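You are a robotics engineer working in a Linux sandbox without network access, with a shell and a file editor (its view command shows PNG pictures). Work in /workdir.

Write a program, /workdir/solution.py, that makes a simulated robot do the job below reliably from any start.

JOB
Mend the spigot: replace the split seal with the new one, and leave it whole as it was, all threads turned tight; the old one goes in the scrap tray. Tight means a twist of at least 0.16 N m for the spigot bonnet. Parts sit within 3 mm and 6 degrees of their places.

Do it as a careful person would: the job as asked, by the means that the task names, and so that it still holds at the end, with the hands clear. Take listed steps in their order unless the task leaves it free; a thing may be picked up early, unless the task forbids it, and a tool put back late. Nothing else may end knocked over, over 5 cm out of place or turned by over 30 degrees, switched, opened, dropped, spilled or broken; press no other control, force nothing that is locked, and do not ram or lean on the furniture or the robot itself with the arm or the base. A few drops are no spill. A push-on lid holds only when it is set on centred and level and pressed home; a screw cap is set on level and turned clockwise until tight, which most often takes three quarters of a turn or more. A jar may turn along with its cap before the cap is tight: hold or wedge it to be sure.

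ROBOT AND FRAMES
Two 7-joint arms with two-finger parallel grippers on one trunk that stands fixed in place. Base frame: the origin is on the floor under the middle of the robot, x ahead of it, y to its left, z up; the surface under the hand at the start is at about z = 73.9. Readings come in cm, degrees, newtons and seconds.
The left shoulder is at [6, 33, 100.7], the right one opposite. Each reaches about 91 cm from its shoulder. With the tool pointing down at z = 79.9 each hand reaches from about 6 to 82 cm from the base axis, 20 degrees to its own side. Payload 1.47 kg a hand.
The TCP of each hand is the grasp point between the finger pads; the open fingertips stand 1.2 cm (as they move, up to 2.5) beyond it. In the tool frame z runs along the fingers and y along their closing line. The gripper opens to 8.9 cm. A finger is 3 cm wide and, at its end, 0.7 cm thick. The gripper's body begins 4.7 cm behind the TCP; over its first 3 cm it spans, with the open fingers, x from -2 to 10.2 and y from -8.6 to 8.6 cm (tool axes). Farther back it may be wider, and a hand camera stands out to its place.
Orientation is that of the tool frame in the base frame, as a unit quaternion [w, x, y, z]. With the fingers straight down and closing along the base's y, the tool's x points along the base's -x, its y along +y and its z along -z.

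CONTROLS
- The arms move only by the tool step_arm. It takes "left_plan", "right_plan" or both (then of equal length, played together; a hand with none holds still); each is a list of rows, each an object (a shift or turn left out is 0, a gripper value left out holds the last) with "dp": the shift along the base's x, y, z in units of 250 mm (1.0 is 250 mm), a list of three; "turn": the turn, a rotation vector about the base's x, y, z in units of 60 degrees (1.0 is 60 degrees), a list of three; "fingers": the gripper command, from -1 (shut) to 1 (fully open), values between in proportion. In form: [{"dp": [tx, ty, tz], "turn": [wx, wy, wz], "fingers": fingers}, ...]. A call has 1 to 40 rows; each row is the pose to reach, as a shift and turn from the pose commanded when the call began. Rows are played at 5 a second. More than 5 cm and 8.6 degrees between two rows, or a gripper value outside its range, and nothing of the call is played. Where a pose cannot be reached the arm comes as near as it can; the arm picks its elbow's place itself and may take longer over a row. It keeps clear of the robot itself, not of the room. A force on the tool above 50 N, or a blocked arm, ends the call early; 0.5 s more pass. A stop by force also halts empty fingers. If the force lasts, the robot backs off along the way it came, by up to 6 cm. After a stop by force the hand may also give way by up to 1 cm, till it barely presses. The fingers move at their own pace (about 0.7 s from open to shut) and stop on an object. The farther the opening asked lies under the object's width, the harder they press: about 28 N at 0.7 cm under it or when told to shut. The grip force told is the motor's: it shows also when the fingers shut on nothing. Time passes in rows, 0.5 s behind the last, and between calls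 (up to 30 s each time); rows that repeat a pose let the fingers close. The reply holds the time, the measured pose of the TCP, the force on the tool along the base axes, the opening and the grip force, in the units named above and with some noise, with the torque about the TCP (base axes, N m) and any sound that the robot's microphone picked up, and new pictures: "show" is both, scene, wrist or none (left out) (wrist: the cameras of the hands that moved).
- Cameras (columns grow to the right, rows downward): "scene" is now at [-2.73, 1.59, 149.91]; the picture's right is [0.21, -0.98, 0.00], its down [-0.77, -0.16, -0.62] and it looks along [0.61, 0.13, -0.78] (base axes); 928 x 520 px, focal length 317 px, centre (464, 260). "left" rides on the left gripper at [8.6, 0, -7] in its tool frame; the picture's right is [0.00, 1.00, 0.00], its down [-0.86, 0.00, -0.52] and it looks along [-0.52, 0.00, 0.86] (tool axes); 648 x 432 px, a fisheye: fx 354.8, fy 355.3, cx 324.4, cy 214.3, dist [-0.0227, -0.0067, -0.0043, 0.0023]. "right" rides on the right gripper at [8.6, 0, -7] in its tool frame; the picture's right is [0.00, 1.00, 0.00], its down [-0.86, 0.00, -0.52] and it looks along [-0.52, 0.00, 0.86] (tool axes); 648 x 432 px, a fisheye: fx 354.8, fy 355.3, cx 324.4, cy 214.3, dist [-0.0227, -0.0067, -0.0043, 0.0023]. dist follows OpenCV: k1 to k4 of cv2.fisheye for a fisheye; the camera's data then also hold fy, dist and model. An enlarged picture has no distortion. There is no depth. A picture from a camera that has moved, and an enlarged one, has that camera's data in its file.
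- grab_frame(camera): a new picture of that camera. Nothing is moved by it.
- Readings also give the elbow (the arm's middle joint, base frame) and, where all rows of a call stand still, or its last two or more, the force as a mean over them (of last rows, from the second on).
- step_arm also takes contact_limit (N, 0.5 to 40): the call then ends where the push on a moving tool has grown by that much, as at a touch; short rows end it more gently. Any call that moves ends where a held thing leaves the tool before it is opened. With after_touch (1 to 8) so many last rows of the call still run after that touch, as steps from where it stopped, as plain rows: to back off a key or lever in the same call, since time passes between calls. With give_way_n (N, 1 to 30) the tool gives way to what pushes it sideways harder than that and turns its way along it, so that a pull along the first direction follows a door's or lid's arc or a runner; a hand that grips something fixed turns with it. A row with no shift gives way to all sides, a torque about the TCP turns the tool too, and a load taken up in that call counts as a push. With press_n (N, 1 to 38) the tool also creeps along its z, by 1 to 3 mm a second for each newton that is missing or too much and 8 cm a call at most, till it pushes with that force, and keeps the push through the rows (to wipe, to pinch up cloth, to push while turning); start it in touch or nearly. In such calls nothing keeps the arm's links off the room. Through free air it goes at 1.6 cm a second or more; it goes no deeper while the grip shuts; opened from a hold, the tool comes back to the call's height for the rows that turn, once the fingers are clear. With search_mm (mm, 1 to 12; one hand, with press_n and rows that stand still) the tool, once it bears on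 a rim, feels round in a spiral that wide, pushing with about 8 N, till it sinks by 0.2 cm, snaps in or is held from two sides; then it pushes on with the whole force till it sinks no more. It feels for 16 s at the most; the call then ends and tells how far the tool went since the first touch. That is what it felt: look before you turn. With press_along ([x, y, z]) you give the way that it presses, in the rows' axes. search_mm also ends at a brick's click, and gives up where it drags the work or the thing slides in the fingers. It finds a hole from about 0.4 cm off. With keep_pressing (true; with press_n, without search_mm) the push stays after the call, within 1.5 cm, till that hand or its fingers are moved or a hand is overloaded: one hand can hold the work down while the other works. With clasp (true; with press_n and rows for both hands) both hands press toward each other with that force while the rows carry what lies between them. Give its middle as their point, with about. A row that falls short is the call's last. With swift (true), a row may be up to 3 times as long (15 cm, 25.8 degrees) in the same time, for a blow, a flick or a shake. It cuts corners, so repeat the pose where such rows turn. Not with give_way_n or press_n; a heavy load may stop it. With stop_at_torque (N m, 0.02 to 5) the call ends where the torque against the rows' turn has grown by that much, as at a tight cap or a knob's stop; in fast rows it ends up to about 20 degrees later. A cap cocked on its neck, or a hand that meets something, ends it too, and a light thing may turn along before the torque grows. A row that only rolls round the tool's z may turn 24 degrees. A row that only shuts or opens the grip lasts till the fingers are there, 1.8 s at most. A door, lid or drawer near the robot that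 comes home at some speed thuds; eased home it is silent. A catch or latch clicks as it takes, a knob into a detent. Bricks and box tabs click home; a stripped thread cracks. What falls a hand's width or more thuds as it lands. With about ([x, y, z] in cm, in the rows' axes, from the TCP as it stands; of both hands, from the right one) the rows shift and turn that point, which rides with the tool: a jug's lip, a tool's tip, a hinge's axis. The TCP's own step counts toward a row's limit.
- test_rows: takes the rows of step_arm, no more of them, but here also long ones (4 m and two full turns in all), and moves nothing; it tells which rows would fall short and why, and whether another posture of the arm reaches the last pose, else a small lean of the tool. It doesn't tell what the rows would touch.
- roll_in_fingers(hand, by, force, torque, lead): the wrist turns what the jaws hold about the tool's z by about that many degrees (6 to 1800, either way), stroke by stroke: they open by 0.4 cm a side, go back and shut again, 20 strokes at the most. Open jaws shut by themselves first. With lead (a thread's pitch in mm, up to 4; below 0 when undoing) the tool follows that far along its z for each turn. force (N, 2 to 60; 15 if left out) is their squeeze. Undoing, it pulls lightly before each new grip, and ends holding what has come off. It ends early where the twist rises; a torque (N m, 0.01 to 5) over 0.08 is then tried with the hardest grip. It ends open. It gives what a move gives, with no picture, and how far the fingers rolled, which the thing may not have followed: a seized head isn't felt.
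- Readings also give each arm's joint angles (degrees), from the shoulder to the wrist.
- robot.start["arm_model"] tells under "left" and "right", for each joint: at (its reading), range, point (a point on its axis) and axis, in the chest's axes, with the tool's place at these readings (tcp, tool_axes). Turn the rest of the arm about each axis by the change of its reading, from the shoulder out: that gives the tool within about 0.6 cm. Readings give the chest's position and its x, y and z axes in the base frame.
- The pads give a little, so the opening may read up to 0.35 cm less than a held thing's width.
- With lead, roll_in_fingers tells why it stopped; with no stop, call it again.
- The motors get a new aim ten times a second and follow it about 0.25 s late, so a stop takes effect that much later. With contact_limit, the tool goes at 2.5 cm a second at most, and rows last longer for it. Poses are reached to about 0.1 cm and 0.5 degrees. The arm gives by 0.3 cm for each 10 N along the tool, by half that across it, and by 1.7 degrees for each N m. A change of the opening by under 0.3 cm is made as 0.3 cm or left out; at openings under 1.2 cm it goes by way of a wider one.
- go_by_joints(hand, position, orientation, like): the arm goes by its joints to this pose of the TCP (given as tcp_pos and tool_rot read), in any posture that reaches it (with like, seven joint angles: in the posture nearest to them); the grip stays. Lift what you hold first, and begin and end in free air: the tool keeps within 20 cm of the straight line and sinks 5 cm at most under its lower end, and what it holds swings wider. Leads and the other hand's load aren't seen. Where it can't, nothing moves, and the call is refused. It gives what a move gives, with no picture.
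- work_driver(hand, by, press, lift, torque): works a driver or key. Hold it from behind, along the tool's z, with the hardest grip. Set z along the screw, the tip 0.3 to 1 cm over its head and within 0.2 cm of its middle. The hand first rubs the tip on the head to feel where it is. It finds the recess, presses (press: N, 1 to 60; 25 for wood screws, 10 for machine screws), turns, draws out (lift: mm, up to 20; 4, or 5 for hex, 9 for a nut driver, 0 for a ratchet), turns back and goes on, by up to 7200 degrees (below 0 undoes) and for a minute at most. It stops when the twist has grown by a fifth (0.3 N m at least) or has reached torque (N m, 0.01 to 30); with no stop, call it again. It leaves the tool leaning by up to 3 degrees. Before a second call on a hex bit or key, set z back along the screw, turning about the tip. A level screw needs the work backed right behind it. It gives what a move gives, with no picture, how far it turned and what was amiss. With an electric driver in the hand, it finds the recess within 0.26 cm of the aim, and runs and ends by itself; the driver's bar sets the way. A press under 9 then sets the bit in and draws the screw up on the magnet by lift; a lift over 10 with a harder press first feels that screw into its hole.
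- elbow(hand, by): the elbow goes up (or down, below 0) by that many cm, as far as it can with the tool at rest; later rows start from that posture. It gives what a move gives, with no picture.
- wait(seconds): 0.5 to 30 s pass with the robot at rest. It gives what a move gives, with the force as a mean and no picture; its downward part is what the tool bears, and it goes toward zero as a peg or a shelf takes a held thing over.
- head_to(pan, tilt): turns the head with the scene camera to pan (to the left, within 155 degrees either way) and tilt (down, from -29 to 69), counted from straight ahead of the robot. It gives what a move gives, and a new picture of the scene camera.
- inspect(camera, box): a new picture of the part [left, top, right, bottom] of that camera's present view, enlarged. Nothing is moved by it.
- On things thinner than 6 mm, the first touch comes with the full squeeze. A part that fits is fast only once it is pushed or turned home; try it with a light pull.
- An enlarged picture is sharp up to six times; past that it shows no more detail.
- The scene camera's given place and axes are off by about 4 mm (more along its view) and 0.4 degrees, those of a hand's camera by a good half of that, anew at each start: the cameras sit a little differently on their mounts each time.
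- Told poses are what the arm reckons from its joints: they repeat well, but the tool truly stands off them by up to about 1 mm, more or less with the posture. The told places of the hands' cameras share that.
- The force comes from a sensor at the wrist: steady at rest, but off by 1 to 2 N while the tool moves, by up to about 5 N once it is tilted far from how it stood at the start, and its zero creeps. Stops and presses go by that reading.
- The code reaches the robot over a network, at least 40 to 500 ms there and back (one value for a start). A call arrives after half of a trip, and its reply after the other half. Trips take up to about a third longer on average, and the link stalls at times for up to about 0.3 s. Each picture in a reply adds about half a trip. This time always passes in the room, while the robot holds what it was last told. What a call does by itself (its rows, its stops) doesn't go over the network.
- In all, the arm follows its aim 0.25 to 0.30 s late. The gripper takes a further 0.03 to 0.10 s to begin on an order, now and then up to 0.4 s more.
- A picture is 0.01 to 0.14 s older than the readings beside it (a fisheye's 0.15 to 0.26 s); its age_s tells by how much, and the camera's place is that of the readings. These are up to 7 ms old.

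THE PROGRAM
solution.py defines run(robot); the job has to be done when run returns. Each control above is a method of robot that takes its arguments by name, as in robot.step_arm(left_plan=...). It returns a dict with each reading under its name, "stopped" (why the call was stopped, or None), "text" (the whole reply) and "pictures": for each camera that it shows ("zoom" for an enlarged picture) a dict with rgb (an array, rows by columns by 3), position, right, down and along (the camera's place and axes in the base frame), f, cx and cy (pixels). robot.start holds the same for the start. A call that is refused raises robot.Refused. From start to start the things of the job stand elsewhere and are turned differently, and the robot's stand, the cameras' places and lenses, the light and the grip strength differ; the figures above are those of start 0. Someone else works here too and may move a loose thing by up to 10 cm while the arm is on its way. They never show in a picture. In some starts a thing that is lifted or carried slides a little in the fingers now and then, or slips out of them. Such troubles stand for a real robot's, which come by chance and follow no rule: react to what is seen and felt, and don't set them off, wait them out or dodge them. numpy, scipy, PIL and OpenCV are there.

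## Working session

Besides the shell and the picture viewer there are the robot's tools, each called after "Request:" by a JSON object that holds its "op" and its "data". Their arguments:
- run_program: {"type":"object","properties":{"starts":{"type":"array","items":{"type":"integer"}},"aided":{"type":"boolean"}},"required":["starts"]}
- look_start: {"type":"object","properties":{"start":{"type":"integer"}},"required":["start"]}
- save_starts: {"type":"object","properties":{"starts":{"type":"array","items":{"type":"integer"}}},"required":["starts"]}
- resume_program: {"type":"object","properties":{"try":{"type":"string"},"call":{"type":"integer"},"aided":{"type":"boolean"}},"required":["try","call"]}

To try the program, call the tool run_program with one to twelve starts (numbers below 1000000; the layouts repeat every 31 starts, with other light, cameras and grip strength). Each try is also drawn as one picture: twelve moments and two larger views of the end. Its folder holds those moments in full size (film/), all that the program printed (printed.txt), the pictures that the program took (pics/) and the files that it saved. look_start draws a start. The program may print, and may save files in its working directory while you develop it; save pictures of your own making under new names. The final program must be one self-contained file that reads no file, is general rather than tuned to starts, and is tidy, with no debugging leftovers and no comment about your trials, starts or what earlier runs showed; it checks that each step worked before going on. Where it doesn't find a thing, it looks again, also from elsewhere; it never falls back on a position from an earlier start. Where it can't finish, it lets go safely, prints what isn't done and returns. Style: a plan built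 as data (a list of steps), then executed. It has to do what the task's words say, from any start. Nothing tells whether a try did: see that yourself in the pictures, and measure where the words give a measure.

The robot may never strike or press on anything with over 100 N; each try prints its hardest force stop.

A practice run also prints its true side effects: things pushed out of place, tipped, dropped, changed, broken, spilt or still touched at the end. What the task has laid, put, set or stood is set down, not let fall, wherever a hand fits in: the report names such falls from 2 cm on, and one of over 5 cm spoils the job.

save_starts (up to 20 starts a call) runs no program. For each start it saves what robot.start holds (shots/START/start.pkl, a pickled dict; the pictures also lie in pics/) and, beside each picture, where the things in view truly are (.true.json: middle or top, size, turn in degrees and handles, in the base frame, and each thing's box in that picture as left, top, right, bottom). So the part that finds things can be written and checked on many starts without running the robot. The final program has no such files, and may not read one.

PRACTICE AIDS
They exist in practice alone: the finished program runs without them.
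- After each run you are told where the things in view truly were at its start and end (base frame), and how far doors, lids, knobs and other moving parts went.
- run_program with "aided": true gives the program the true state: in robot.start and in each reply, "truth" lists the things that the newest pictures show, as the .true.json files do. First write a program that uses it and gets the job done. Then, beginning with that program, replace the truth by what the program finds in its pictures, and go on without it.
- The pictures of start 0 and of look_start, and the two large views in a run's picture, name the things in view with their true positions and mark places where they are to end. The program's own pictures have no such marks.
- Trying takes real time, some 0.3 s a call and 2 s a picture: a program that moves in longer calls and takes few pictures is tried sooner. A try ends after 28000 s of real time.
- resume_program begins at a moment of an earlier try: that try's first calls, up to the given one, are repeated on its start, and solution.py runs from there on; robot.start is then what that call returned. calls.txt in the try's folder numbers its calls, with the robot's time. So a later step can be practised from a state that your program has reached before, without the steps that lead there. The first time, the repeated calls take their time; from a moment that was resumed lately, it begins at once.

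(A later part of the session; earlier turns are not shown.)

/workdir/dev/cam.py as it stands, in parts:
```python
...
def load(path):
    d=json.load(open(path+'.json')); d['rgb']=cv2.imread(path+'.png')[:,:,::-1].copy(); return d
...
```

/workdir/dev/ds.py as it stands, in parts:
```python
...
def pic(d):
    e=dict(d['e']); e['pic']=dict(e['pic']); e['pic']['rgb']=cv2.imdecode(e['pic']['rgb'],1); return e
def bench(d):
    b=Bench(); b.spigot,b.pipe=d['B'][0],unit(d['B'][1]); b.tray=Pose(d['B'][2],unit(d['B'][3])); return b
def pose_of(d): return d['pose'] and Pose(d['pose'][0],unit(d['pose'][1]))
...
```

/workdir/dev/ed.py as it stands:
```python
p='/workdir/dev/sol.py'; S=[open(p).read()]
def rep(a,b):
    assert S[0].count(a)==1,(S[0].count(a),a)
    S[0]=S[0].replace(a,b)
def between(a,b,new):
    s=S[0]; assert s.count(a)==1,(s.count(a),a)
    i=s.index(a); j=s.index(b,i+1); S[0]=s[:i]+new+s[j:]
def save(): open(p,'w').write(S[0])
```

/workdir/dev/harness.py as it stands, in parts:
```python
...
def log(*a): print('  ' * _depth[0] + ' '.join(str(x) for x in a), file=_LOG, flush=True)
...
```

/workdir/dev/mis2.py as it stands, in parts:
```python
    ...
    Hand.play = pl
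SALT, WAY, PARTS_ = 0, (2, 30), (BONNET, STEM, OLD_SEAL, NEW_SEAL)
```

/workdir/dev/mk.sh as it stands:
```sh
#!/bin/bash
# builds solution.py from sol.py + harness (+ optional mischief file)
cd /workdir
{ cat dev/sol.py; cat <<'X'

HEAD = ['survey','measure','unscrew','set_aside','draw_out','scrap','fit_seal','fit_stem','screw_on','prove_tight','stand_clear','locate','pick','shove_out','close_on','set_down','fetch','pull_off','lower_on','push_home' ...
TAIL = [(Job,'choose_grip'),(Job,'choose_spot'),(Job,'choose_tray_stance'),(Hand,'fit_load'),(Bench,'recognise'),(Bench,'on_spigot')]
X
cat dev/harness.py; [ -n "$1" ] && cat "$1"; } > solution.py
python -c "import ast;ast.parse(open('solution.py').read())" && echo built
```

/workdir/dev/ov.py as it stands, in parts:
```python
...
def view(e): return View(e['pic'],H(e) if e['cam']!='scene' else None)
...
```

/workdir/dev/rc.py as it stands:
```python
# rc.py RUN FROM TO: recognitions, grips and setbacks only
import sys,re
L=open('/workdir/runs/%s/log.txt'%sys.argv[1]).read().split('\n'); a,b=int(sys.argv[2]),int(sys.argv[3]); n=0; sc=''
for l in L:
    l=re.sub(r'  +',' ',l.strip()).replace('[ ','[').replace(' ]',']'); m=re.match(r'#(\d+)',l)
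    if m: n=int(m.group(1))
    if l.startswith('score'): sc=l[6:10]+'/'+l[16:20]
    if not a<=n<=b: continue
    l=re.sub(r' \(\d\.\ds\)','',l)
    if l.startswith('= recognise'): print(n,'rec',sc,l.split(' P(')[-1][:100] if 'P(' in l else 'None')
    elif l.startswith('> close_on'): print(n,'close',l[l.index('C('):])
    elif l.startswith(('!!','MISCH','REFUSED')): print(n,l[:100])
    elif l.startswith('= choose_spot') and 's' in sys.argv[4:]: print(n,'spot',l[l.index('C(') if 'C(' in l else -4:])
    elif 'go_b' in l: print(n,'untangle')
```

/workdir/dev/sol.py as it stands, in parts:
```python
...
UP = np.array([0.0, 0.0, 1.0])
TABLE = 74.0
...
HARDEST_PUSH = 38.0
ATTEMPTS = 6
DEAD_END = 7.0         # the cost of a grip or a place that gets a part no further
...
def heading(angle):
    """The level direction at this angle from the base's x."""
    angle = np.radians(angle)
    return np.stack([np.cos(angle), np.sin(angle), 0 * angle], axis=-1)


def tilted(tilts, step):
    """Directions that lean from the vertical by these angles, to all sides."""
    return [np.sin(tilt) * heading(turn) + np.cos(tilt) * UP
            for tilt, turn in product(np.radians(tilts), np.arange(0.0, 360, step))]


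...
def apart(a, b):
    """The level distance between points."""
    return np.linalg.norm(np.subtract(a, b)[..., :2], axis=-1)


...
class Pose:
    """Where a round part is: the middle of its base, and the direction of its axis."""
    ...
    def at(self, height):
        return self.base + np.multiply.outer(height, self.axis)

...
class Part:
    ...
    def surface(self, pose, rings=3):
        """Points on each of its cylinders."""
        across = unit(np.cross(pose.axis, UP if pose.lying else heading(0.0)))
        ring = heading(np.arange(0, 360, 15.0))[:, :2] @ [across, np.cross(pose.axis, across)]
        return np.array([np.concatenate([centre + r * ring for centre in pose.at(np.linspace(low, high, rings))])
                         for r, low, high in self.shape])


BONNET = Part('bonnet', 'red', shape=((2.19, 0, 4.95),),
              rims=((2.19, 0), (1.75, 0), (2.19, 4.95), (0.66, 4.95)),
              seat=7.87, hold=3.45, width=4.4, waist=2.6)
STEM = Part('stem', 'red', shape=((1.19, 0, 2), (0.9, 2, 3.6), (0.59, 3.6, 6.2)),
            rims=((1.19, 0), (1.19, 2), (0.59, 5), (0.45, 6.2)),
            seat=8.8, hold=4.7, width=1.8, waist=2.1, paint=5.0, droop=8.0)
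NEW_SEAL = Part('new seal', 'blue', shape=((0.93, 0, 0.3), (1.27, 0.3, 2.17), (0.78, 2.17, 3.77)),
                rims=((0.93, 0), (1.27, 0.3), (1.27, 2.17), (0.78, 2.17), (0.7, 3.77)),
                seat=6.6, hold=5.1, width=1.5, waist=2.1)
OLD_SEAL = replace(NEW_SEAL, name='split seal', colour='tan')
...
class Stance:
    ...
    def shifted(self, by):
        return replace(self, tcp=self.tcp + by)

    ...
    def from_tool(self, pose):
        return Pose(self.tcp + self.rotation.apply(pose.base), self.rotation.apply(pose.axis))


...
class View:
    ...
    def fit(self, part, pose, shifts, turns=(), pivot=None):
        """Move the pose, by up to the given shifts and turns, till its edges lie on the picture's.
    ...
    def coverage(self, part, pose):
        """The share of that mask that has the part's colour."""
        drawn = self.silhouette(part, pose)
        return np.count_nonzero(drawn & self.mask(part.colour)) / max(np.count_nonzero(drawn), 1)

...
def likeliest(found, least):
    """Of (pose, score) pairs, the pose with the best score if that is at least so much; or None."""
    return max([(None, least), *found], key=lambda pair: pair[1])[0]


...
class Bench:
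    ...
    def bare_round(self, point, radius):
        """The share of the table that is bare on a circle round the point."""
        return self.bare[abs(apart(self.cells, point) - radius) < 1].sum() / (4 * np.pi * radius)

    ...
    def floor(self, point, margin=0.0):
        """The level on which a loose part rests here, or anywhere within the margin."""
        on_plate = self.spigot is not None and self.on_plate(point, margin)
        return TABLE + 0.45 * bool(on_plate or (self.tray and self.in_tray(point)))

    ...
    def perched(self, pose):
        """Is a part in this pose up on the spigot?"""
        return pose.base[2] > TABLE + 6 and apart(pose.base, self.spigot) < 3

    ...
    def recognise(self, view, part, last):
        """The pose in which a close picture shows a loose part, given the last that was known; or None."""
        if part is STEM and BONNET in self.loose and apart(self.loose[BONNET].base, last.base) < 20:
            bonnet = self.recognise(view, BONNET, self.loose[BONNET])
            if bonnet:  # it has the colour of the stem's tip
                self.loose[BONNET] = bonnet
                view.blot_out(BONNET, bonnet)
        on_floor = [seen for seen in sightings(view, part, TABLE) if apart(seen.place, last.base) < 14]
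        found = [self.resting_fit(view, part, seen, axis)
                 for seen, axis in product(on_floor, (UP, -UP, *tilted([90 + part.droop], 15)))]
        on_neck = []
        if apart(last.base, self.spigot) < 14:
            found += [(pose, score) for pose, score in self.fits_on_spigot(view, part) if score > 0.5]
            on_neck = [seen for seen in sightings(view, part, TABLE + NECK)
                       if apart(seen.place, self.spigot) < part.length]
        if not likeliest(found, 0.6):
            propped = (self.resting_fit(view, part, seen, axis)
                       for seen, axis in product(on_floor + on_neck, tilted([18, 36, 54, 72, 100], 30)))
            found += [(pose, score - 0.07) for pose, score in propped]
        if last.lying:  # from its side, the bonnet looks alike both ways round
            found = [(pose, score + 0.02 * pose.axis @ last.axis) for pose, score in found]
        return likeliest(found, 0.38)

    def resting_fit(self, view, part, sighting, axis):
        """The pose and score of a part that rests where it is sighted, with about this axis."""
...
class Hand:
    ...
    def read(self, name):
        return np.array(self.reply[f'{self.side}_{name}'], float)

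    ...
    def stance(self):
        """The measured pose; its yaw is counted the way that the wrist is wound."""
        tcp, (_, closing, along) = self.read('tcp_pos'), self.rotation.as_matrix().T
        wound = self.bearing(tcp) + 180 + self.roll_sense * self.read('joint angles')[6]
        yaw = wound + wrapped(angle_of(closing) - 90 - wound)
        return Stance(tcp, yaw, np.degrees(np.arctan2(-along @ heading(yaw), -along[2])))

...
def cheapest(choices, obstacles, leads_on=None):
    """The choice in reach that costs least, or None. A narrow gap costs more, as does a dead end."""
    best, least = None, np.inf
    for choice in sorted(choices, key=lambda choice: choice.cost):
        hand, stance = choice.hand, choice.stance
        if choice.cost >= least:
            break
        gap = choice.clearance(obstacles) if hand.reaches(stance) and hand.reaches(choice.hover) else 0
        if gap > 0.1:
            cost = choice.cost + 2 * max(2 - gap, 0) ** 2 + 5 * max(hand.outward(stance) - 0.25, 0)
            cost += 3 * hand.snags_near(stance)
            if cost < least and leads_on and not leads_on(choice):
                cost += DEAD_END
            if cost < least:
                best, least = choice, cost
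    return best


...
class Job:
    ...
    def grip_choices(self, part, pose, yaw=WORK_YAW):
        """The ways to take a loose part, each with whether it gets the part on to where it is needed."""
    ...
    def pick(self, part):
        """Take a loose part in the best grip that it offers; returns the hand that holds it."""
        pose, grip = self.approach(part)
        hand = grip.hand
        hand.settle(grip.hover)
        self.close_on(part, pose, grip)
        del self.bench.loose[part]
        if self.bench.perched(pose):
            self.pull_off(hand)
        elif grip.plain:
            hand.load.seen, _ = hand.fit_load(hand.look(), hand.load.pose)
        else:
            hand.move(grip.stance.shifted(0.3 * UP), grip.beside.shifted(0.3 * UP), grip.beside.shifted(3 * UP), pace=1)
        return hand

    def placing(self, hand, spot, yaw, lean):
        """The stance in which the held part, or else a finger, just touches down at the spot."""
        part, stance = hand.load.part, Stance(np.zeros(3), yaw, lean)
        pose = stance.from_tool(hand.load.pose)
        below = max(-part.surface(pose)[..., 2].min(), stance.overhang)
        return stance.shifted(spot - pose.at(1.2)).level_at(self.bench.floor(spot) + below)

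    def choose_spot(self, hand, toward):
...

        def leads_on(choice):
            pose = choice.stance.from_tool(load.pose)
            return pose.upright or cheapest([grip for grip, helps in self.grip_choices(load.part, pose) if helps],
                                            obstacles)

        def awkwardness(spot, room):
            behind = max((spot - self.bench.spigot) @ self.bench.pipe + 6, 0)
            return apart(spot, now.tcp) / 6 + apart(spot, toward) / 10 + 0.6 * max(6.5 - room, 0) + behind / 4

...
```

```bash
cd /workdir; cat > dev/drops.py <<'X'
import pickle,re,glob,numpy as np,sys
T={'bonnet':'spigot bonnet','stem':'spigot stem','new seal':'new seal','split seal':'split seal'}
H={'bonnet':3.45,'stem':4.7,'new seal':5.1,'split seal':5.1}
rows=[]
for d in sorted(glob.glob('runs/0*')):
    if int(d[5:8])<int(sys.argv[1]): continue
    try: L=open(d+'/log.txt').read(); P=pickle.load(open(d+'/pics.pkl','rb'))
    except Exception: continue
    sp=re.search(r'END.*spigot \[\s*(\S+)\s+(\S+)',L)
    if not sp: continue
    sp=np.array([float(sp[1]),float(sp[2])])
    for m in re.finditer(r'MISCHIEF drop (bonnet|stem|new seal|split seal) (?:out|back) at \[([^\]]*)\]|p=\[([^\]]*)\][^\n]*l=(\S+) [^\n]*\n\s*!! \w+ Slipped the (bonnet|stem|new seal|split seal) slipped',L):
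        nat=m[1] is None; name=m[1] or m[5]; p=np.array((m[2] or m[3]).replace(',',' ').split(),float)
        nn=re.search(r'#(\d+)',L[m.end():])
        if not nn: continue
        n=int(nn[1]); ts=[t for q in P if n<=q['n']<n+25 for t in q['truth'] or [] if t['name']==T[name]]
        c=np.array(ts[0]['centre']) if ts else np.full(3,np.nan)
        rows.append((nat,round(p[2]-74-H[name],1),name,round(np.linalg.norm(p[:2]-sp),1),round(np.linalg.norm(c[:2]-p[:2]),1),c[2],ts[0]['tilt'] if ts else -1,d[5:]))
for nat in (True,False):
    print('natural' if nat else 'forced')
    for r in sorted(r for r in rows if r[0]==nat): print(' h%s %s r%s d%s %s t%s;'%(r[1],r[2][:3],r[3],r[4],'FLOOR' if r[5]<70 else '',r[6]),end='')
    print()
X
python dev/drops.py 5
```

```text
natural
 h0.8 new r9.0 d4.6  t90; h1.5 ste r21.4 d1.0  t98; h1.5 ste r21.5 dnan  t-1; h3.2 bon r24.2 d1.4  t90; h4.4 bon r17.8 d6.8  t90; h4.5 bon r14.5 d2.1  t0; h4.5 bon r15.6 d4.5  t0; h4.5 ste r12.1 d0.0  t0; h4.9 ste r12.0 dnan  t-1; h5.0 ste r10.4 d1.8  t0; h6.0 new r8.4 d2.4  t0; h6.7 new r9.9 d6.6  t180; h7.5 bon r9.0 d20.5  t90; h9.4 bon r14.6 d2.6  t90; h9.4 ste r7.6 d6.7  t98; h11.6 bon r7.1 d1.8  t0; h12.4 ste r12.2 d3.8  t0; h12.6 ste r0.9 d6.6  t0; h14.1 bon r6.5 d25.0  t90; h16.7 bon r4.0 d2.3  t90; h16.7 bon r7.2 d41.5 FLOOR t90; h16.8 bon r2.1 d3.0  t0;
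forced
 h2.2 new r13.4 d5.1  t90; h2.7 ste r13.4 d0.7  t98; h3.8 bon r13.1 d0.1  t0; h4.1 bon r23.1 d42.1 FLOOR t90; h4.2 new r13.2 d2.7  t90; h4.2 new r17.3 d208.6 FLOOR t90; h4.2 new r17.8 d3.7  t0; h4.2 ste r7.5 d1.4  t0; h4.2 ste r10.8 d1.7  t0; h4.2 ste r12.3 d1.8  t0; h4.2 ste r13.7 d2.7  t0; h4.3 new r13.2 d14.9  t90; h4.5 bon r14.9 d17.5  t90; h4.5 ste r9.2 d10.0  t98; h4.5 ste r10.6 d1.4  t0; h4.9 new r10.6 d4.7  t90; h4.9 new r11.6 d2.0  t0; h4.9 spl r8.8 d9.9  t90; h4.9 spl r20.9 d3.1  t0; h4.9 spl r22.8 d2.4  t0; h5.0 spl r7.6 d12.6  t90; h5.0 spl r9.1 d12.2  t90; h5.0 spl r13.7 d4.6  t90; h5.0 spl r13.7 d5.3  t90; h5.0 spl r15.6 d7.5  t90; h5.0 spl r19.2 d2.8  t0; h5.4 ste r7.5 d0.1  t0; h6.7 new r7.2 d5.6  t90; h7.6 bon r12.7 d7.3  t90; h7.7 bon r9.4 d0.7  t90; h7.7 bon r9.5 d15.8  t180; h8.1 spl r6.8 d10.9  t0; h8.3 bon r8.5 dnan  t-1; h8.4 new r8.0 d1.3  t0; h8.9 bon r10.0 d31.9  t90; h9.3 new r6.6 d3.0  t90; h9.7 spl r6.0 d8.2  t90; h9.8 new r6.3 d1.2  t0; h9.8 new r6.9 d3.9  t90; h9.8 spl r6.0 dnan  t-1; h10.0 new r0.0 dnan  t-1; h10.1 bon r10.9 d1.1  t0; h10.1 new r0.0 d0.6  t40; h10.1 new r0.1 d0.6  t78; h10.1 new r6.3 d1.6  t0; h10.8 ste r6.0 d1.3  t0; h10.8 ste r6.4 d10.2  t98; h11.1 spl r1.5 d1.6  t1; h11.2 new r3.8 d11.4  t90; h11.2 new r3.9 d10.2  t90; h11.2 new r3.9 d13.8  t90; h11.2 spl r5.6 d16.2  t90; h11.2 spl r6.0 d6.5  t91; h11.3 spl r5.6 d9.3  t90; h11.4 spl r5.7 d27.3  t90; h12.2 ste r0.0 d0.5  t11; h12.2 ste r5.5 d3.4  t100; h12.2 ste r5.6 d1.3  t91; h12.2 ste r5.7 d1.1  t0; h12.5 ste r0.0 d16.4  t98; h12.6 ste r0.0 dnan  t-1; h12.6 ste r1.9 d9.9  t98; h13.3 bon r0.1 d0.1  t0; h13.5 bon r6.5 d12.8  t180; h14.8 bon r7.5 d13.0  t180; h15.2 bon r0.1 d0.1  t0; h15.2 bon r0.1 d0.1  t0; h15.4 bon r5.8 d11.3  t180; h15.5 bon r6.4 d44.7 FLOOR t0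; h17.1 bon r0.1 d0.1  t0; h17.1 bon r3.8 d3.8  t0; h17.1 bon r5.3 d32.1  t180;
```

```bash
cd /workdir/dev; cat > /tmp/e1.py <<'X'
from ed import *
rep("ATTEMPTS = 6", "ATTEMPTS = 10")
rep("""        if part is STEM and BONNET in self.loose and apart(self.loose[BONNET].base, last.base) < 20:
""", """        unmoved, sharpness = view.fit(part, last, 0.5 * np.eye(3)[:2], [] if abs(last.axis[2]) == 1 else [8 * UP])
        found = [(unmoved, 0.75 * sharpness * view.coverage(part, unmoved))]
        if part is STEM and BONNET in self.loose and apart(self.loose[BONNET].base, last.base) < 20:
""")
rep("""        found = [self.resting_fit(view, part, seen, axis)
                 for seen, axis in product(on_floor, (UP,""", """        found += [self.resting_fit(view, part, seen, axis)
                  for seen, axis in product(on_floor, (UP,""")
rep("best, least = choice, cost", "best, least = replace(choice, cost=cost), cost")
between("        def leads_on(choice):", "        def awkwardness", """        def leads_on(choice):
            pose = choice.stance.from_tool(load.pose)
            if pose.upright:
                return True
            grip = cheapest([grip for grip, helps in self.grip_choices(load.part, pose) if helps], obstacles)
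            return grip and grip.cost < DEAD_END

""")
rep("stance.shifted(spot - pose.at(1.2))", "stance.shifted(spot - pose.at(part.length / 2))")
rep("""        del self.bench.loose[part]
        if self.bench.perched(pose):
""", """        del self.bench.loose[part]
        if not grip.plain:  # should the part come to lie here again, this grip did not help
            hand.snags.append(grip.stance)
        if self.bench.perched(pose):
""")
save()
X
PYTHONPATH=. python /tmp/e1.py; cat ds.py | head -60; ls
```

```text
# dataset of logged recognitions
from ov import *
import re,glob,pickle
def vec(s): return np.array(s.split(),float)
def collect(prefixes):
    out=[]
    for d in sorted(sum((glob.glob('/workdir/runs/%s_start*'%p) for p in prefixes),[])):
        run=d.split('/')[-1]; P={e['n']:e for e in pickle.load(open(d+'/pics.pkl','rb'))}
        L=open(d+'/log.txt').read().split('\n'); end=[l for l in L if l.startswith('END')][0]
        m=re.search(r'spigot \[(.*?)\] pipe \[(.*?)\].*tray P\(\[(.*?)\] \[(.*?)\]',end); B=[vec(g) for g in m.groups()]
        n=None; close=None
        for l in L:
            l=l.strip(); m=re.match(r'#(\d+) look',l)
            if m:
                n=int(m.group(1))
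                if close: out.append(dict(run=run,n=n,kind='close',part=close[0],pose=close[1],e=P[n],B=B)); close=None
            m=re.match(r'> close_on (?:left |right )?(.*?) P\(\[(.*?)\] \[(.*?)\]',l)
            if m: close=(m.group(1),(vec(m.group(2)),vec(m.group(3))))
            if l.startswith('!!'): close=None
            m=re.match(r'= (recognise|on_spigot|fit_load) (.*?) (None|\(?P\(\[(.*?)\] \[(.*?)\])',l)
            if m: out.append(dict(run=run,n=n,kind=m.group(1),part=m.group(2),pose=m.group(4) and (vec(m.group(4)),vec(m.group(5))),e=P[n],B=B))
    return out
def pic(d):
    e=dict(d['e']); e['pic']=dict(e['pic']); e['pic']['rgb']=cv2.imdecode(e['pic']['rgb'],1); return e
def bench(d):
    b=Bench(); b.spigot,b.pipe=d['B'][0],unit(d['B'][1]); b.tray=Pose(d['B'][2],unit(d['B'][3])); return b
def pose_of(d): return d['pose'] and Pose(d['pose'][0],unit(d['pose'][1]))
if __name__=='__main__':
    D=collect(sys.argv[1:]); pickle.dump(D,open('/tmp/ds.pkl','wb'))
    import collections; print(collections.Counter((d['kind'],d['part'],d['pose'] is not None) for d in D))
a1.py
base1.py
cam.py
col.py
drops.py
ds.py
e1.py
e2.py
e3.py
e4.py
e5.py
e6.py
e7.py
e8.py
ed.py
harness.py
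lg.py
lg.sh
lib.py
mis1.py
mis2.py
mis3.py
mk.sh
mont.py
ov.py
pk.py
rc.py
res1.py
show.py
sm.py
sol.py
sol_v1.py
sol_v2.py
sol_v3.py
sol_v4.py
sol_v5.py
sol_v6_shove.py
sol_v7.py
t1.py
t10.py
t11.py
t12.py
t12b.py
t13.py
t2.py
t3.py
t4.py
t5.py
t6.py
t7.py
t8.py
t9.py
ts1.py
ts2.py
tv1.py
tv2.py
tv3.py
tv4.py
tv5.py
tv6.py
v1.py
v2.py
```

```bash
cd /workdir/dev; cat > /tmp/e1.py <<'X'
from ed import *
rep("""        found = [(unmoved, 0.75 * sharpness * view.coverage(part, unmoved))]
""", """        unmoved = [(unmoved, sharpness * view.coverage(part, unmoved))]
""")
rep("""        found += [self.resting_fit(view, part, seen, axis)
                  for seen, axis in product(on_floor, (UP,""", """        found = [self.resting_fit(view, part, seen, axis)
                 for seen, axis in product(on_floor, (UP,""")
rep("return likeliest(found, 0.38)", "return likeliest(found, 0.38) or likeliest(unmoved, 0.55)")
save()
X
PYTHONPATH=. python /tmp/e1.py; cat ov.py | head -30; python ds.py 029; cat > t14.py <<'X'
from ds import *
D=[d for d in pickle.load(open('/tmp/ds.pkl','rb')) if d['kind']=='recognise' and d['pose'] is not None]
PART={p.name:p for p in (BONNET,STEM,NEW_SEAL,OLD_SEAL)}
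rng=np.random.default_rng(0); R={}
def sc(v,part,last):
    p,s=v.fit(part,last,0.5*np.eye(3)[:2],[] if abs(last.axis[2])==1 else [8*UP]); return s*v.coverage(part,p)
for d in D[::2]:
    v=mkview(pic(d)); part=PART[d['part']]; p=pose_of(d)
    if abs(p.axis[2])>0.999: p=Pose(p.base,np.sign(p.axis[2])*UP)
    R.setdefault((part.name,'true'),[]).append(sc(v,part,p))
    for _ in range(6):
        c=p.at(part.length/2)+heading(rng.uniform(0,360))*rng.uniform(1.5,9)
        axis=UP if rng.random()<0.5 else tilted([90+part.droop],1)[rng.integers(360)]
        q=Pose(c-part.length/2*axis,axis); q=Pose(q.base+(74-part.surface(q)[...,2].min())*UP,axis)
        R.setdefault((part.name,'false'),[]).append(sc(v,part,q))
for k,x in sorted(R.items()): print(k,len(x),np.percentile(x,[0,5,50,95,99,100]).round(2))
X
grep -n "^def " ov.py
```

```text
import sys; sys.path.insert(0,'/workdir/dev')
from sol import *; from pk import loadpics, sheet
np.set_printoptions(precision=2,suppress=True,linewidth=200)
TRUE = {'bonnet': 'spigot bonnet', 'stem': 'spigot stem', 'new seal': 'new seal', 'split seal': 'split seal'}
PARTS={p.name:p for p in (BONNET,STEM,NEW_SEAL,OLD_SEAL)}
class H:
    def __init__(s,e):
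        s.mount=e.get('mount',np.zeros(6)); s.opening=e['opening']
        _,c,a=Rotation.from_quat(np.roll(e['quat'],-1)).as_matrix().T; yaw=angle_of(c)-90
        s.stance=Stance(np.array(e['pos'],float),yaw,np.degrees(np.arctan2(-a@heading(yaw),-a[2])))
def view(e): return View(e['pic'],H(e) if e['cam']!='scene' else None)
def draw(e,v,part,pose,R=90,txt='',at=None):
    im=e['pic']['rgb'][:,:,::-1].copy(); K=3
    c=v.project(pose.at(part.length/2) if at is None else at); x0,y0=int(c[0]-R),int(c[1]-R)
    M=np.float32([[K,0,-K*x0+1],[0,K,-K*y0+1]]); big=cv2.warpAffine(im,M,(2*R*K,2*R*K),flags=cv2.INTER_CUBIC)
    for p in v.patches(part.colour): cv2.polylines(big,[((p-[x0,y0])*K+1).astype(np.int32)],True,(0,255,255),1)
    if pose is not None:
        for q in v.project(v.edges(part,pose)[0]): cv2.circle(big,tuple(((q-[x0,y0])*K+1).round().astype(int).tolist()),2,(0,255,0),-1)
    if e['cam']!='scene': big=big[::-1,::-1].copy()
    cv2.putText(big,'%d %s'%(e['n'],txt),(5,25),0,0.8,(255,0,255),2); return big
Counter({('recognise', 'new seal', True): 90, ('recognise', 'bonnet', True): 82, ('recognise', 'stem', True): 47, ('recognise', 'bonnet', False): 46, ('close', 'new seal', True): 45, ('fit_load', 'new seal', True): 24, ('close', 'stem', True): 22, ('recognise', 'split seal', True): 19, ('fit_load', 'stem', True): 16, ('on_spigot', 'bonnet', True): 14, ('close', 'bonnet', True): 14, ('on_spigot', 'stem', True): 12, ('recognise', 'stem', False): 12, ('fit_load', 'bonnet', True): 11, ('on_spigot', 'split seal', True): 7, ('close', 'split seal', True): 6, ('on_spigot', 'new seal', True): 5, ('recognise', 'new seal', False): 5, ('recognise', 'split seal', False): 3})
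11:def view(e): return View(e['pic'],H(e) if e['cam']!='scene' else None)
12:def draw(e,v,part,pose,R=90,txt='',at=None):
```

```bash
cd /workdir/dev; sed -i 's/mkview(pic(d))/view(pic(d))/' t14.py; python t14.py; python rc.py 029_start0 243 375 | cut -c1-120 | grep -v None | head -14
```

```text
('bonnet', 'false') 210 [0.   0.   0.01 0.17 0.35 0.41]
('bonnet', 'true') 35 [0.39 0.58 0.75 0.8  0.81 0.81]
('new seal', 'false') 270 [0.   0.   0.   0.08 0.21 0.24]
('new seal', 'true') 45 [0.58 0.61 0.62 0.7  0.7  0.71]
('split seal', 'false') 54 [0.   0.   0.   0.1  0.11 0.13]
('split seal', 'true') 9 [0.45 0.46 0.52 0.58 0.59 0.59]
('stem', 'false') 180 [0.   0.   0.   0.04 0.28 0.33]
('stem', 'true') 30 [0.49 0.55 0.68 0.75 0.75 0.75]
260 rec 0.39/0.38 [49.05 79.79 76.19] [-1. 0.04 0.]) err [-49.42 27.59 73.99] tilt 90
264 !! pick Setback the bonnet is no longer where it was
271 rec 0.42/0.38 [48.09 80.37 74.68] [-0.28 -0.14 0.95]) err [-48.59 27.72 74.83] tilt 90
275 !! pick Setback the bonnet is no longer where it was
300 rec 0.38/0.37 [45.42 79.91 76.19] [1. 0.03 0.]) err [-48.11 27.68 73.99] tilt 90
304 !! pick Setback the bonnet is no longer where it was
329 rec 0.38/0.38 [49.72 71.62 76.19] [-1. -0.05 0.]) err [-48.75 19.2 73.99] tilt 90
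332 !! pick Setback the bonnet is no longer where it was
371 rec 0.40/0.38 [49.72 71.7 76.19] [-1. -0.08 0.]) err [-48.75 19.19 73.99] tilt 90
374 !! pick Setback the bonnet is no longer where it was
```

```bash
cd /workdir/dev; cat > /tmp/e1.py <<'X'
from ed import *
rep("""        return likeliest(found, 0.38) or likeliest(unmoved, 0.55)
""", """        was_bare = self.bare_round(last.base, 1.5) > 0.2 or self.floor(last.base) > TABLE
        return likeliest(found, 0.38 if was_bare else 0.5) or likeliest(unmoved, 0.5)
""")
save()
X
PYTHONPATH=. python /tmp/e1.py; sed -n '/    def recognise(self, view/,/    def resting_fit/p' sol.py; sed -i 's/^SALT, WAY, PARTS_ = 0/SALT, WAY, PARTS_ = 0/' mis2.py; bash mk.sh dev/mis2.py
```

```text
    def recognise(self, view, part, last):
        """The pose in which a close picture shows a loose part, given the last that was known; or None."""
        unmoved, sharpness = view.fit(part, last, 0.5 * np.eye(3)[:2], [] if abs(last.axis[2]) == 1 else [8 * UP])
        unmoved = [(unmoved, sharpness * view.coverage(part, unmoved))]
        if part is STEM and BONNET in self.loose and apart(self.loose[BONNET].base, last.base) < 20:
            bonnet = self.recognise(view, BONNET, self.loose[BONNET])
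            if bonnet:  # it has the colour of the stem's tip
                self.loose[BONNET] = bonnet
                view.blot_out(BONNET, bonnet)
        on_floor = [seen for seen in sightings(view, part, TABLE) if apart(seen.place, last.base) < 14]
        found = [self.resting_fit(view, part, seen, axis)
                 for seen, axis in product(on_floor, (UP, -UP, *tilted([90 + part.droop], 15)))]
        on_neck = []
        if apart(last.base, self.spigot) < 14:
            found += [(pose, score) for pose, score in self.fits_on_spigot(view, part) if score > 0.5]
            on_neck = [seen for seen in sightings(view, part, TABLE + NECK)
                       if apart(seen.place, self.spigot) < part.length]
        if not likeliest(found, 0.6):
            propped = (self.resting_fit(view, part, seen, axis)
                       for seen, axis in product(on_floor + on_neck, tilted([18, 36, 54, 72, 100], 30)))
            found += [(pose, score - 0.07) for pose, score in propped]
        if last.lying:  # from its side, the bonnet looks alike both ways round
            found = [(pose, score + 0.02 * pose.axis @ last.axis) for pose, score in found]
        was_bare = self.bare_round(last.base, 1.5) > 0.2 or self.floor(last.base) > TABLE
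        return likeliest(found, 0.38 if was_bare else 0.5) or likeliest(unmoved, 0.5)

    def resting_fit(self, view, part, sighting, axis):
built
```

Request:
{"op": "run_program", "data": {"starts": [26,302,311,312,313,314,315,316], "aided": true}}

```text
start 26: the program ran to its end; ended at 639 s after 275 calls; force stops 0; side effects: none; picture: runs/030_start26/film.png
truly, at the start (base frame, cm): new seal middle [43.3, 13.2, 75.9], turned 133.0 degrees; spigot stem middle [55.0, 20.0, 85.9], turned -90.0 degrees; spigot bonnet middle [55.0, 20.0, 84.4], turned -90.0 degrees; scrap top [58.6, 3.4, 74.4], turned 48.0 degrees; scrap tray middle [58.6, 3.4, 75.1], turned 48.0 degrees
truly, at the end (base frame, cm): spigot stem middle [55.0, 20.0, 85.9], turned 12.0 degrees; spigot bonnet middle [55.0, 20.0, 84.4], turned 12.0 degrees; split seal middle [58.6, 3.5, 75.7], turned 49.0 degrees; scrap top [58.6, 3.2, 74.4], turned 49.0 degrees; dispenser knob middle [48.9, 73.9, 76.2], turned -90.0 degrees; granola name card middle [55.5, 73.9, 76.1], turned -90.0 degrees; portion wheel middle [37.2, 73.0, 76.1], turned -90.0 degrees; wheel chute middle [63.5, 72.5, 77.3], turned -90.0 degrees
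Setback: the bonnet slipped out of the fingers.
Setback: dropped on purpose.
Setback: dropped on purpose.
Setback: dropped on purpose.
Setback: the stem slipped out of the fingers.
Setback: the stem was not where the fingers went.
Setback: dropped on purpose.
The spigot is mended.
calls 275 time 639 cpu 44

start 302: the program ran to its end; ended at 649 s after 260 calls; force stops 0; side effects: none; picture: runs/030_start302/film.png
truly, at the start (base frame, cm): new seal middle [49.4, -12.7, 75.9], turned 52.0 degrees; spigot stem middle [55.0, 5.0, 85.9], turned -90.0 degrees; spigot bonnet middle [55.0, 5.0, 84.4], turned -90.0 degrees; scrap top [58.3, -11.7, 74.4], turned -88.0 degrees; scrap tray middle [58.3, -11.7, 75.1], turned -88.0 degrees
truly, at the end (base frame, cm): spigot stem middle [55.0, 5.0, 85.9], turned 6.0 degrees; spigot bonnet middle [55.0, 5.0, 84.4], turned -18.0 degrees; split seal middle [57.9, -11.6, 76.3], turned 0.0 degrees; scrap top [58.3, -11.7, 74.4], turned -88.0 degrees; dispenser knob middle [48.9, 58.9, 76.2], turned -90.0 degrees; granola name card middle [55.5, 58.9, 76.1], turned -90.0 degrees; portion wheel middle [37.2, 58.0, 76.1], turned -90.0 degrees; wheel chute middle [63.5, 57.5, 77.3], turned -90.0 degrees; dispenser knob middle [48.9, 66.5, 76.2], turned -90.0 degrees; almonds name card middle [55.5, 66.5, 76.1], turned -90.0 degrees; drying rest middle [50.0, 66.5, 74.9], turned -90.0 degrees; portion wheel middle [37.2, 66.5, 76.1], turned -90.0 degrees; wheel chute middle [63.5, 66.5, 77.3], turned -90.0 degrees; dispenser knob middle [48.9, 74.1, 76.2], turned -90.0 degrees
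Setback: dropped on purpose.
Setback: dropped on purpose.
Setback: dropped on purpose.
The spigot is mended.
calls 260 time 649 cpu 25

start 311: the program ran to its end; ended at 690 s after 251 calls; force stops 0; side effects: none; picture: runs/030_start311/film.png
truly, at the start (base frame, cm): new seal middle [61.2, 2.2, 75.9], turned -151.0 degrees; spigot stem middle [70.0, 10.0, 85.9], turned -90.0 degrees; spigot bonnet middle [70.0, 10.0, 84.4], turned -90.0 degrees; scrap top [67.2, -9.2, 74.4], turned -86.0 degrees
truly, at the end (base frame, cm): spigot stem middle [70.0, 9.9, 85.9], turned -145.0 degrees; spigot bonnet middle [70.0, 10.0, 84.4], turned -103.0 degrees; split seal middle [67.3, -9.1, 76.3], turned -1.0 degrees; scrap top [67.2, -9.2, 74.4], turned -86.0 degrees; portion wheel middle [52.2, 63.0, 76.1], turned -90.0 degrees; dispenser knob middle [63.9, 63.9, 76.2], turned -90.0 degrees; portion wheel middle [52.2, 71.5, 76.1], turned -90.0 degrees; granola name card middle [70.5, 63.9, 76.1], turned -90.0 degrees; dispenser knob middle [63.9, 71.5, 76.2], turned -90.0 degrees; drying rest middle [65.0, 71.5, 74.9], turned -90.0 degrees
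Setback: dropped on purpose.
Setback: dropped on purpose.
The spigot is mended.
calls 251 time 690 cpu 39

start 312: the program ran to its end; ended at 779 s after 321 calls; force stops 0; side effects: none; picture: runs/030_start312/film.png
truly, at the start (base frame, cm): new seal middle [63.1, 1.4, 75.9], turned 91.0 degrees; spigot stem middle [65.0, 15.0, 85.9], turned -90.0 degrees; spigot bonnet middle [65.0, 15.0, 84.4], turned -90.0 degrees; scrap top [77.4, -2.6, 74.4], turned -82.0 degrees
truly, at the end (base frame, cm): spigot stem middle [65.0, 15.0, 85.9], turned 30.0 degrees; spigot bonnet middle [65.0, 15.0, 84.4], turned -11.0 degrees; split seal middle [77.9, -2.5, 75.7], turned 93.0 degrees; scrap top [77.5, -2.6, 74.4], turned -82.0 degrees; portion wheel middle [47.2, 68.0, 76.1], turned -90.0 degrees; dispenser knob middle [58.9, 68.9, 76.2], turned -90.0 degrees; granola name card middle [65.5, 68.9, 76.1], turned -90.0 degrees; portion wheel middle [47.2, 76.5, 76.1], turned -90.0 degrees; dispenser knob middle [58.9, 76.5, 76.2], turned -90.0 degrees; wheel chute middle [73.5, 67.5, 77.3], turned -90.0 degrees
Setback: dropped on purpose.
Setback: dropped on purpose.
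Setback: dropped on purpose.
Setback: dropped on purpose.
The spigot is mended.
calls 321 time 779 cpu 35

start 313: the program ran to its end; ended at 822 s after 327 calls; force stops 0; side effects: none; picture: runs/030_start313/film.png
truly, at the start (base frame, cm): new seal middle [48.3, 25.1, 75.9], turned -135.0 degrees; spigot stem middle [60.0, 20.0, 85.9], turned -90.0 degrees; spigot bonnet middle [60.0, 20.0, 84.4], turned -90.0 degrees; scrap top [59.3, 5.6, 74.4], turned -81.0 degrees; scrap tray middle [59.3, 5.6, 75.1], turned -81.0 degrees
truly, at the end (base frame, cm): spigot stem middle [60.0, 20.0, 85.9], turned 90.0 degrees; spigot bonnet middle [60.0, 20.0, 84.4], turned -24.0 degrees; split seal middle [61.4, 6.6, 76.2], turned -121.0 degrees; scrap top [59.3, 5.6, 74.4], turned -81.0 degrees; portion wheel middle [42.2, 73.0, 76.1], turned -90.0 degrees; dispenser knob middle [53.9, 73.9, 76.2], turned -90.0 degrees; granola name card middle [60.5, 73.9, 76.1], turned -90.0 degrees; wheel chute middle [68.5, 72.5, 77.3], turned -90.0 degrees
Setback: dropped on purpose.
Setback: dropped on purpose.
Setback: dropped on purpose.
Setback: dropped on purpose.
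Setback: the bonnet was not where the fingers went.
Setback: the bonnet was not where the fingers went.
The spigot is mended.
calls 327 time 822 cpu 33

start 314: the program ran to its end; ended at 640 s after 241 calls; force stops 0; side effects: none; picture: runs/030_start314/film.png
truly, at the start (base frame, cm): new seal middle [63.8, 5.9, 75.9], turned -170.0 degrees; spigot stem middle [70.0, 20.0, 85.9], turned -90.0 degrees; spigot bonnet middle [70.0, 20.0, 84.4], turned -90.0 degrees; scrap top [59.8, -4.8, 74.4], turned -163.0 degrees; scrap tray middle [59.8, -4.8, 75.1], turned -163.0 degrees
truly, at the end (base frame, cm): spigot stem middle [70.0, 20.0, 85.9], turned -122.0 degrees; spigot bonnet middle [70.0, 20.0, 84.4], turned -18.0 degrees; split seal middle [59.8, -4.1, 75.7], turned 12.0 degrees; scrap top [59.8, -4.9, 74.4], turned -163.0 degrees; portion wheel middle [52.2, 73.0, 76.1], turned -90.0 degrees; dispenser knob middle [63.9, 73.9, 76.2], turned -90.0 degrees
Setback: dropped on purpose.
Setback: dropped on purpose.
Setback: dropped on purpose.
Setback: dropped on purpose.
The spigot is mended.
calls 241 time 640 cpu 20

start 315: the program ran to its end; ended at 634 s after 271 calls; force stops 0; side effects: none; picture: runs/030_start315/film.png
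truly, at the start (base frame, cm): new seal middle [62.7, 10.6, 75.9], turned 141.0 degrees; spigot stem middle [60.0, 0.0, 85.9], turned -90.0 degrees; spigot bonnet middle [60.0, 0.0, 84.4], turned -90.0 degrees; scrap top [44.2, -1.4, 74.4], turned 10.0 degrees; scrap tray middle [44.2, -1.4, 75.1], turned 10.0 degrees
truly, at the end (base frame, cm): spigot stem middle [60.0, -0.1, 85.9], turned -115.0 degrees; spigot bonnet middle [60.0, 0.0, 84.4], turned -61.0 degrees; split seal middle [44.2, -1.1, 76.3], turned -91.0 degrees; scrap top [44.2, -1.4, 74.4], turned 10.0 degrees; dispenser knob middle [53.9, 53.9, 76.2], turned -90.0 degrees; portion wheel middle [42.2, 53.0, 76.1], turned -90.0 degrees; granola name card middle [60.5, 53.9, 76.1], turned -90.0 degrees; dispenser knob middle [53.9, 61.5, 76.2], turned -90.0 degrees; portion wheel middle [42.2, 61.5, 76.1], turned -90.0 degrees; wheel chute middle [68.5, 52.5, 77.3], turned -90.0 degrees; almonds name card middle [60.5, 61.5, 76.1], turned -90.0 degrees; drying rest middle [55.0, 61.5, 74.9], turned -90.0 degrees; dispenser knob middle [53.9, 69.1, 76.2], turned -90.0 degrees; wheel chute middle [68.5, 61.5, 77.3], turned -90.0 degrees
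Setback: dropped on purpose.
Setback: dropped on purpose.
Setback: dropped on purpose.
Setback: dropped on purpose.
The spigot is mended.
calls 271 time 634 cpu 34

start 316: the program ran to its end; ended at 770 s after 304 calls; force stops 0; side effects: none; picture: runs/030_start316/film.png
truly, at the start (base frame, cm): new seal middle [54.5, 4.8, 75.9], turned 147.0 degrees; spigot stem middle [65.0, 15.0, 85.9], turned -90.0 degrees; spigot bonnet middle [65.0, 15.0, 84.4], turned -90.0 degrees; scrap top [51.9, -6.5, 74.4], turned 1.0 degrees; scrap tray middle [51.9, -6.5, 75.1], turned 1.0 degrees
truly, at the end (base frame, cm): spigot stem middle [65.0, 15.0, 85.9], turned 60.0 degrees; spigot bonnet middle [65.0, 15.0, 84.4], turned -10.0 degrees; split seal middle [51.8, -5.6, 75.7], turned -178.0 degrees; scrap top [51.9, -6.6, 74.4], turned 1.0 degrees; portion wheel middle [47.2, 68.0, 76.1], turned -90.0 degrees; dispenser knob middle [58.9, 68.9, 76.2], turned -90.0 degrees; granola name card middle [65.5, 68.9, 76.1], turned -90.0 degrees; portion wheel middle [47.2, 76.5, 76.1], turned -90.0 degrees; dispenser knob middle [58.9, 76.5, 76.2], turned -90.0 degrees; wheel chute middle [73.5, 67.5, 77.3], turned -90.0 degrees
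Setback: dropped on purpose.
Setback: dropped on purpose.
Setback: dropped on purpose.
Setback: dropped on purpose.
Setback: the stem slipped out of the fingers.
Setback: the stem slipped out of the fingers.
The spigot is mended.
calls 304 time 770 cpu 32
```

```bash
cd /workdir; python dev/sm.py 030 | grep -E "calls" | cut -c1-80; grep -h "not where" runs/030_start313/log.txt | head -3; python dev/rc.py 030_start313 225 300 | cut -c1-130 | head -30; for s in 26 311 312 313 314 315 316; do awk '/MISCHIEF drop split/{f=1; print; next} f&&/> fit_seal/{exit} f&&/close_on|= locate/{print}' runs/030_start$s/log.txt | sed 's/^ *//' | cut -c1-90 | head -3; done
```

```text
030_start26 275 calls pipe  [1. 0. 0. ] Fmax 26 Tmax 0.28 err [0.16 0.13 0.12] s
030_start302 260 calls pipe  [1.   0.04 0.   ] Fmax 26 Tmax 0.25 err [0.12 0.42 
030_start311 251 calls pipe  [ 1.   -0.01  0.   ] Fmax 25 Tmax 0.55 err [0.1  0.
030_start312 321 calls pipe  [1. 0. 0. ] Fmax 24 Tmax 0.30 err [0.35 0.38 0.1 ] 
030_start313 327 calls pipe  [ 1.   -0.04  0.   ] Fmax 24 Tmax 0.28 err [0.31 1.
030_start314 241 calls pipe  [1.   0.01 0.   ] Fmax 28 Tmax 0.43 err [0.13 0.13 
030_start315 271 calls pipe  [ 1.   -0.02  0.   ] Fmax 27 Tmax 0.31 err [0.77 0.
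030_start316 304 calls pipe  [1.   0.01 0.   ] Fmax 24 Tmax 0.29 err [0.51 1.24 
        !! close_on Setback the bonnet was not where the fingers went
        !! close_on Setback the bonnet was not where the fingers went
229 MISCHIEF drop bonnet back at [59.23 21.74 94.28] rel [-0.74 1.74 20.28]
230 !! lower_on Slipped dropped on purpose
234 rec 0.42/0.41 [60.87 26.29 76.19] [-1. 0.08 0.]) err [0.31 1.69 -0.81] tilt 0
241 rec 0.73/0.54 [58.15 24.95 74.45] [0. 0. 1.]) err [0.05 0.15 -0.08] tilt 0
268 rec 0.78/0.58 [58.08 24.78 74.45] [0. 0. 1.]) err [-0.02 -0.02 -0.08] tilt 0
269 close C(4.9 left S([58.08 24.78 77.9] y285 l0) w4.4)
271 !! close_on Setback the bonnet was not where the fingers went
273 rec 0.77/0.57 [58.07 24.78 74.45] [0. 0. 1.]) err [-0.03 -0.02 -0.08] tilt 0
276 rec 0.78/0.58 [58.06 24.78 74.45] [0. 0. 1.]) err [-0.04 -0.02 -0.08] tilt 0
276 close C(8.7 left S([58.06 24.78 77.9] y285 l0) w4.4)
278 !! close_on Setback the bonnet was not where the fingers went
280 rec 0.78/0.58 [58.09 24.78 74.45] [0. 0. 1.]) err [-0.01 -0.02 -0.08] tilt 0
283 rec 0.75/0.55 [58.09 24.74 74.45] [0. 0. 1.]) err [-0.01 -0.06 -0.08] tilt 0
283 close C(11.4 left S([57.81 25.22 78.11] y300 l-28) w4.4)
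297 rec 0.79/0.58 [53.97 33.99 74.] [0. 0. 1.]) err [-0.03 -0.01 -0.03] tilt 0
MISCHIEF drop split seal out at [57.68  6.6  84.02] rel [  2.7  -13.41  10.02]
= locate  P([55.25  8.75 75.27] [-0.94 -0.34  0.  ]) err [-0.02 -0.   -0.03] tilt 90 
= locate  P([55.24  8.73 75.27] [-0.94 -0.33  0.  ]) err [-0.04  0.01 -0.03] tilt 90 
MISCHIEF drop split seal out at [70.15  6.64 85.36] rel [ 5.19 -8.28 11.36]
= locate  P([ 66.95 -13.66  75.27] [-0.46 -0.89  0.  ]) err [ 0.08  0.27 -0.03] tilt 90 
= locate  P([ 66.95 -13.66  75.27] [-0.46 -0.89  0.  ]) err [ 0.08  0.27 -0.03] tilt 90 
MISCHIEF drop split seal out at [59.41  5.73 84.05] rel [ -0.56 -14.27  10.05]
= locate  P([59.74  7.48 75.57] [ 0.85 -0.43  0.31]) err [-0.06  0.07 -0.05] tilt 66 
MISCHIEF drop split seal out at [68.6  16.44 90.39] rel [-1.4  -3.62 16.39]
= locate  P([55.88  9.41 75.27] [0.77 0.64 0.  ]) err [ 0.13  0.12 -0.03] tilt 90 
= locate  P([55.81  9.34 75.27] [0.74 0.67 0.  ]) err [ 0.01  0.1  -0.03] tilt 90 
MISCHIEF drop split seal out at [58.23 -0.1  90.36] rel [-1.81 -0.12 16.36]
= locate  P([60.03  0.01 82.37] [0. 0. 1.]) err [0.03 0.01 0.05] tilt 0 
= locate  P([60.03  0.01 82.37] [0. 0. 1.]) err [0.03 0.01 0.05] tilt 0 
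MISCHIEF drop split seal out at [60.6   7.74 86.35] rel [-4.41 -7.28 12.35]
= locate  P([62.38 -1.56 75.27] [-0.01  1.    0.  ]) err [-0.03  0.13 -0.03] tilt 90 
= locate  P([62.47 -1.59 75.27] [-0.04  1.    0.  ]) err [-0.01  0.09 -0.03] tilt 90 
```

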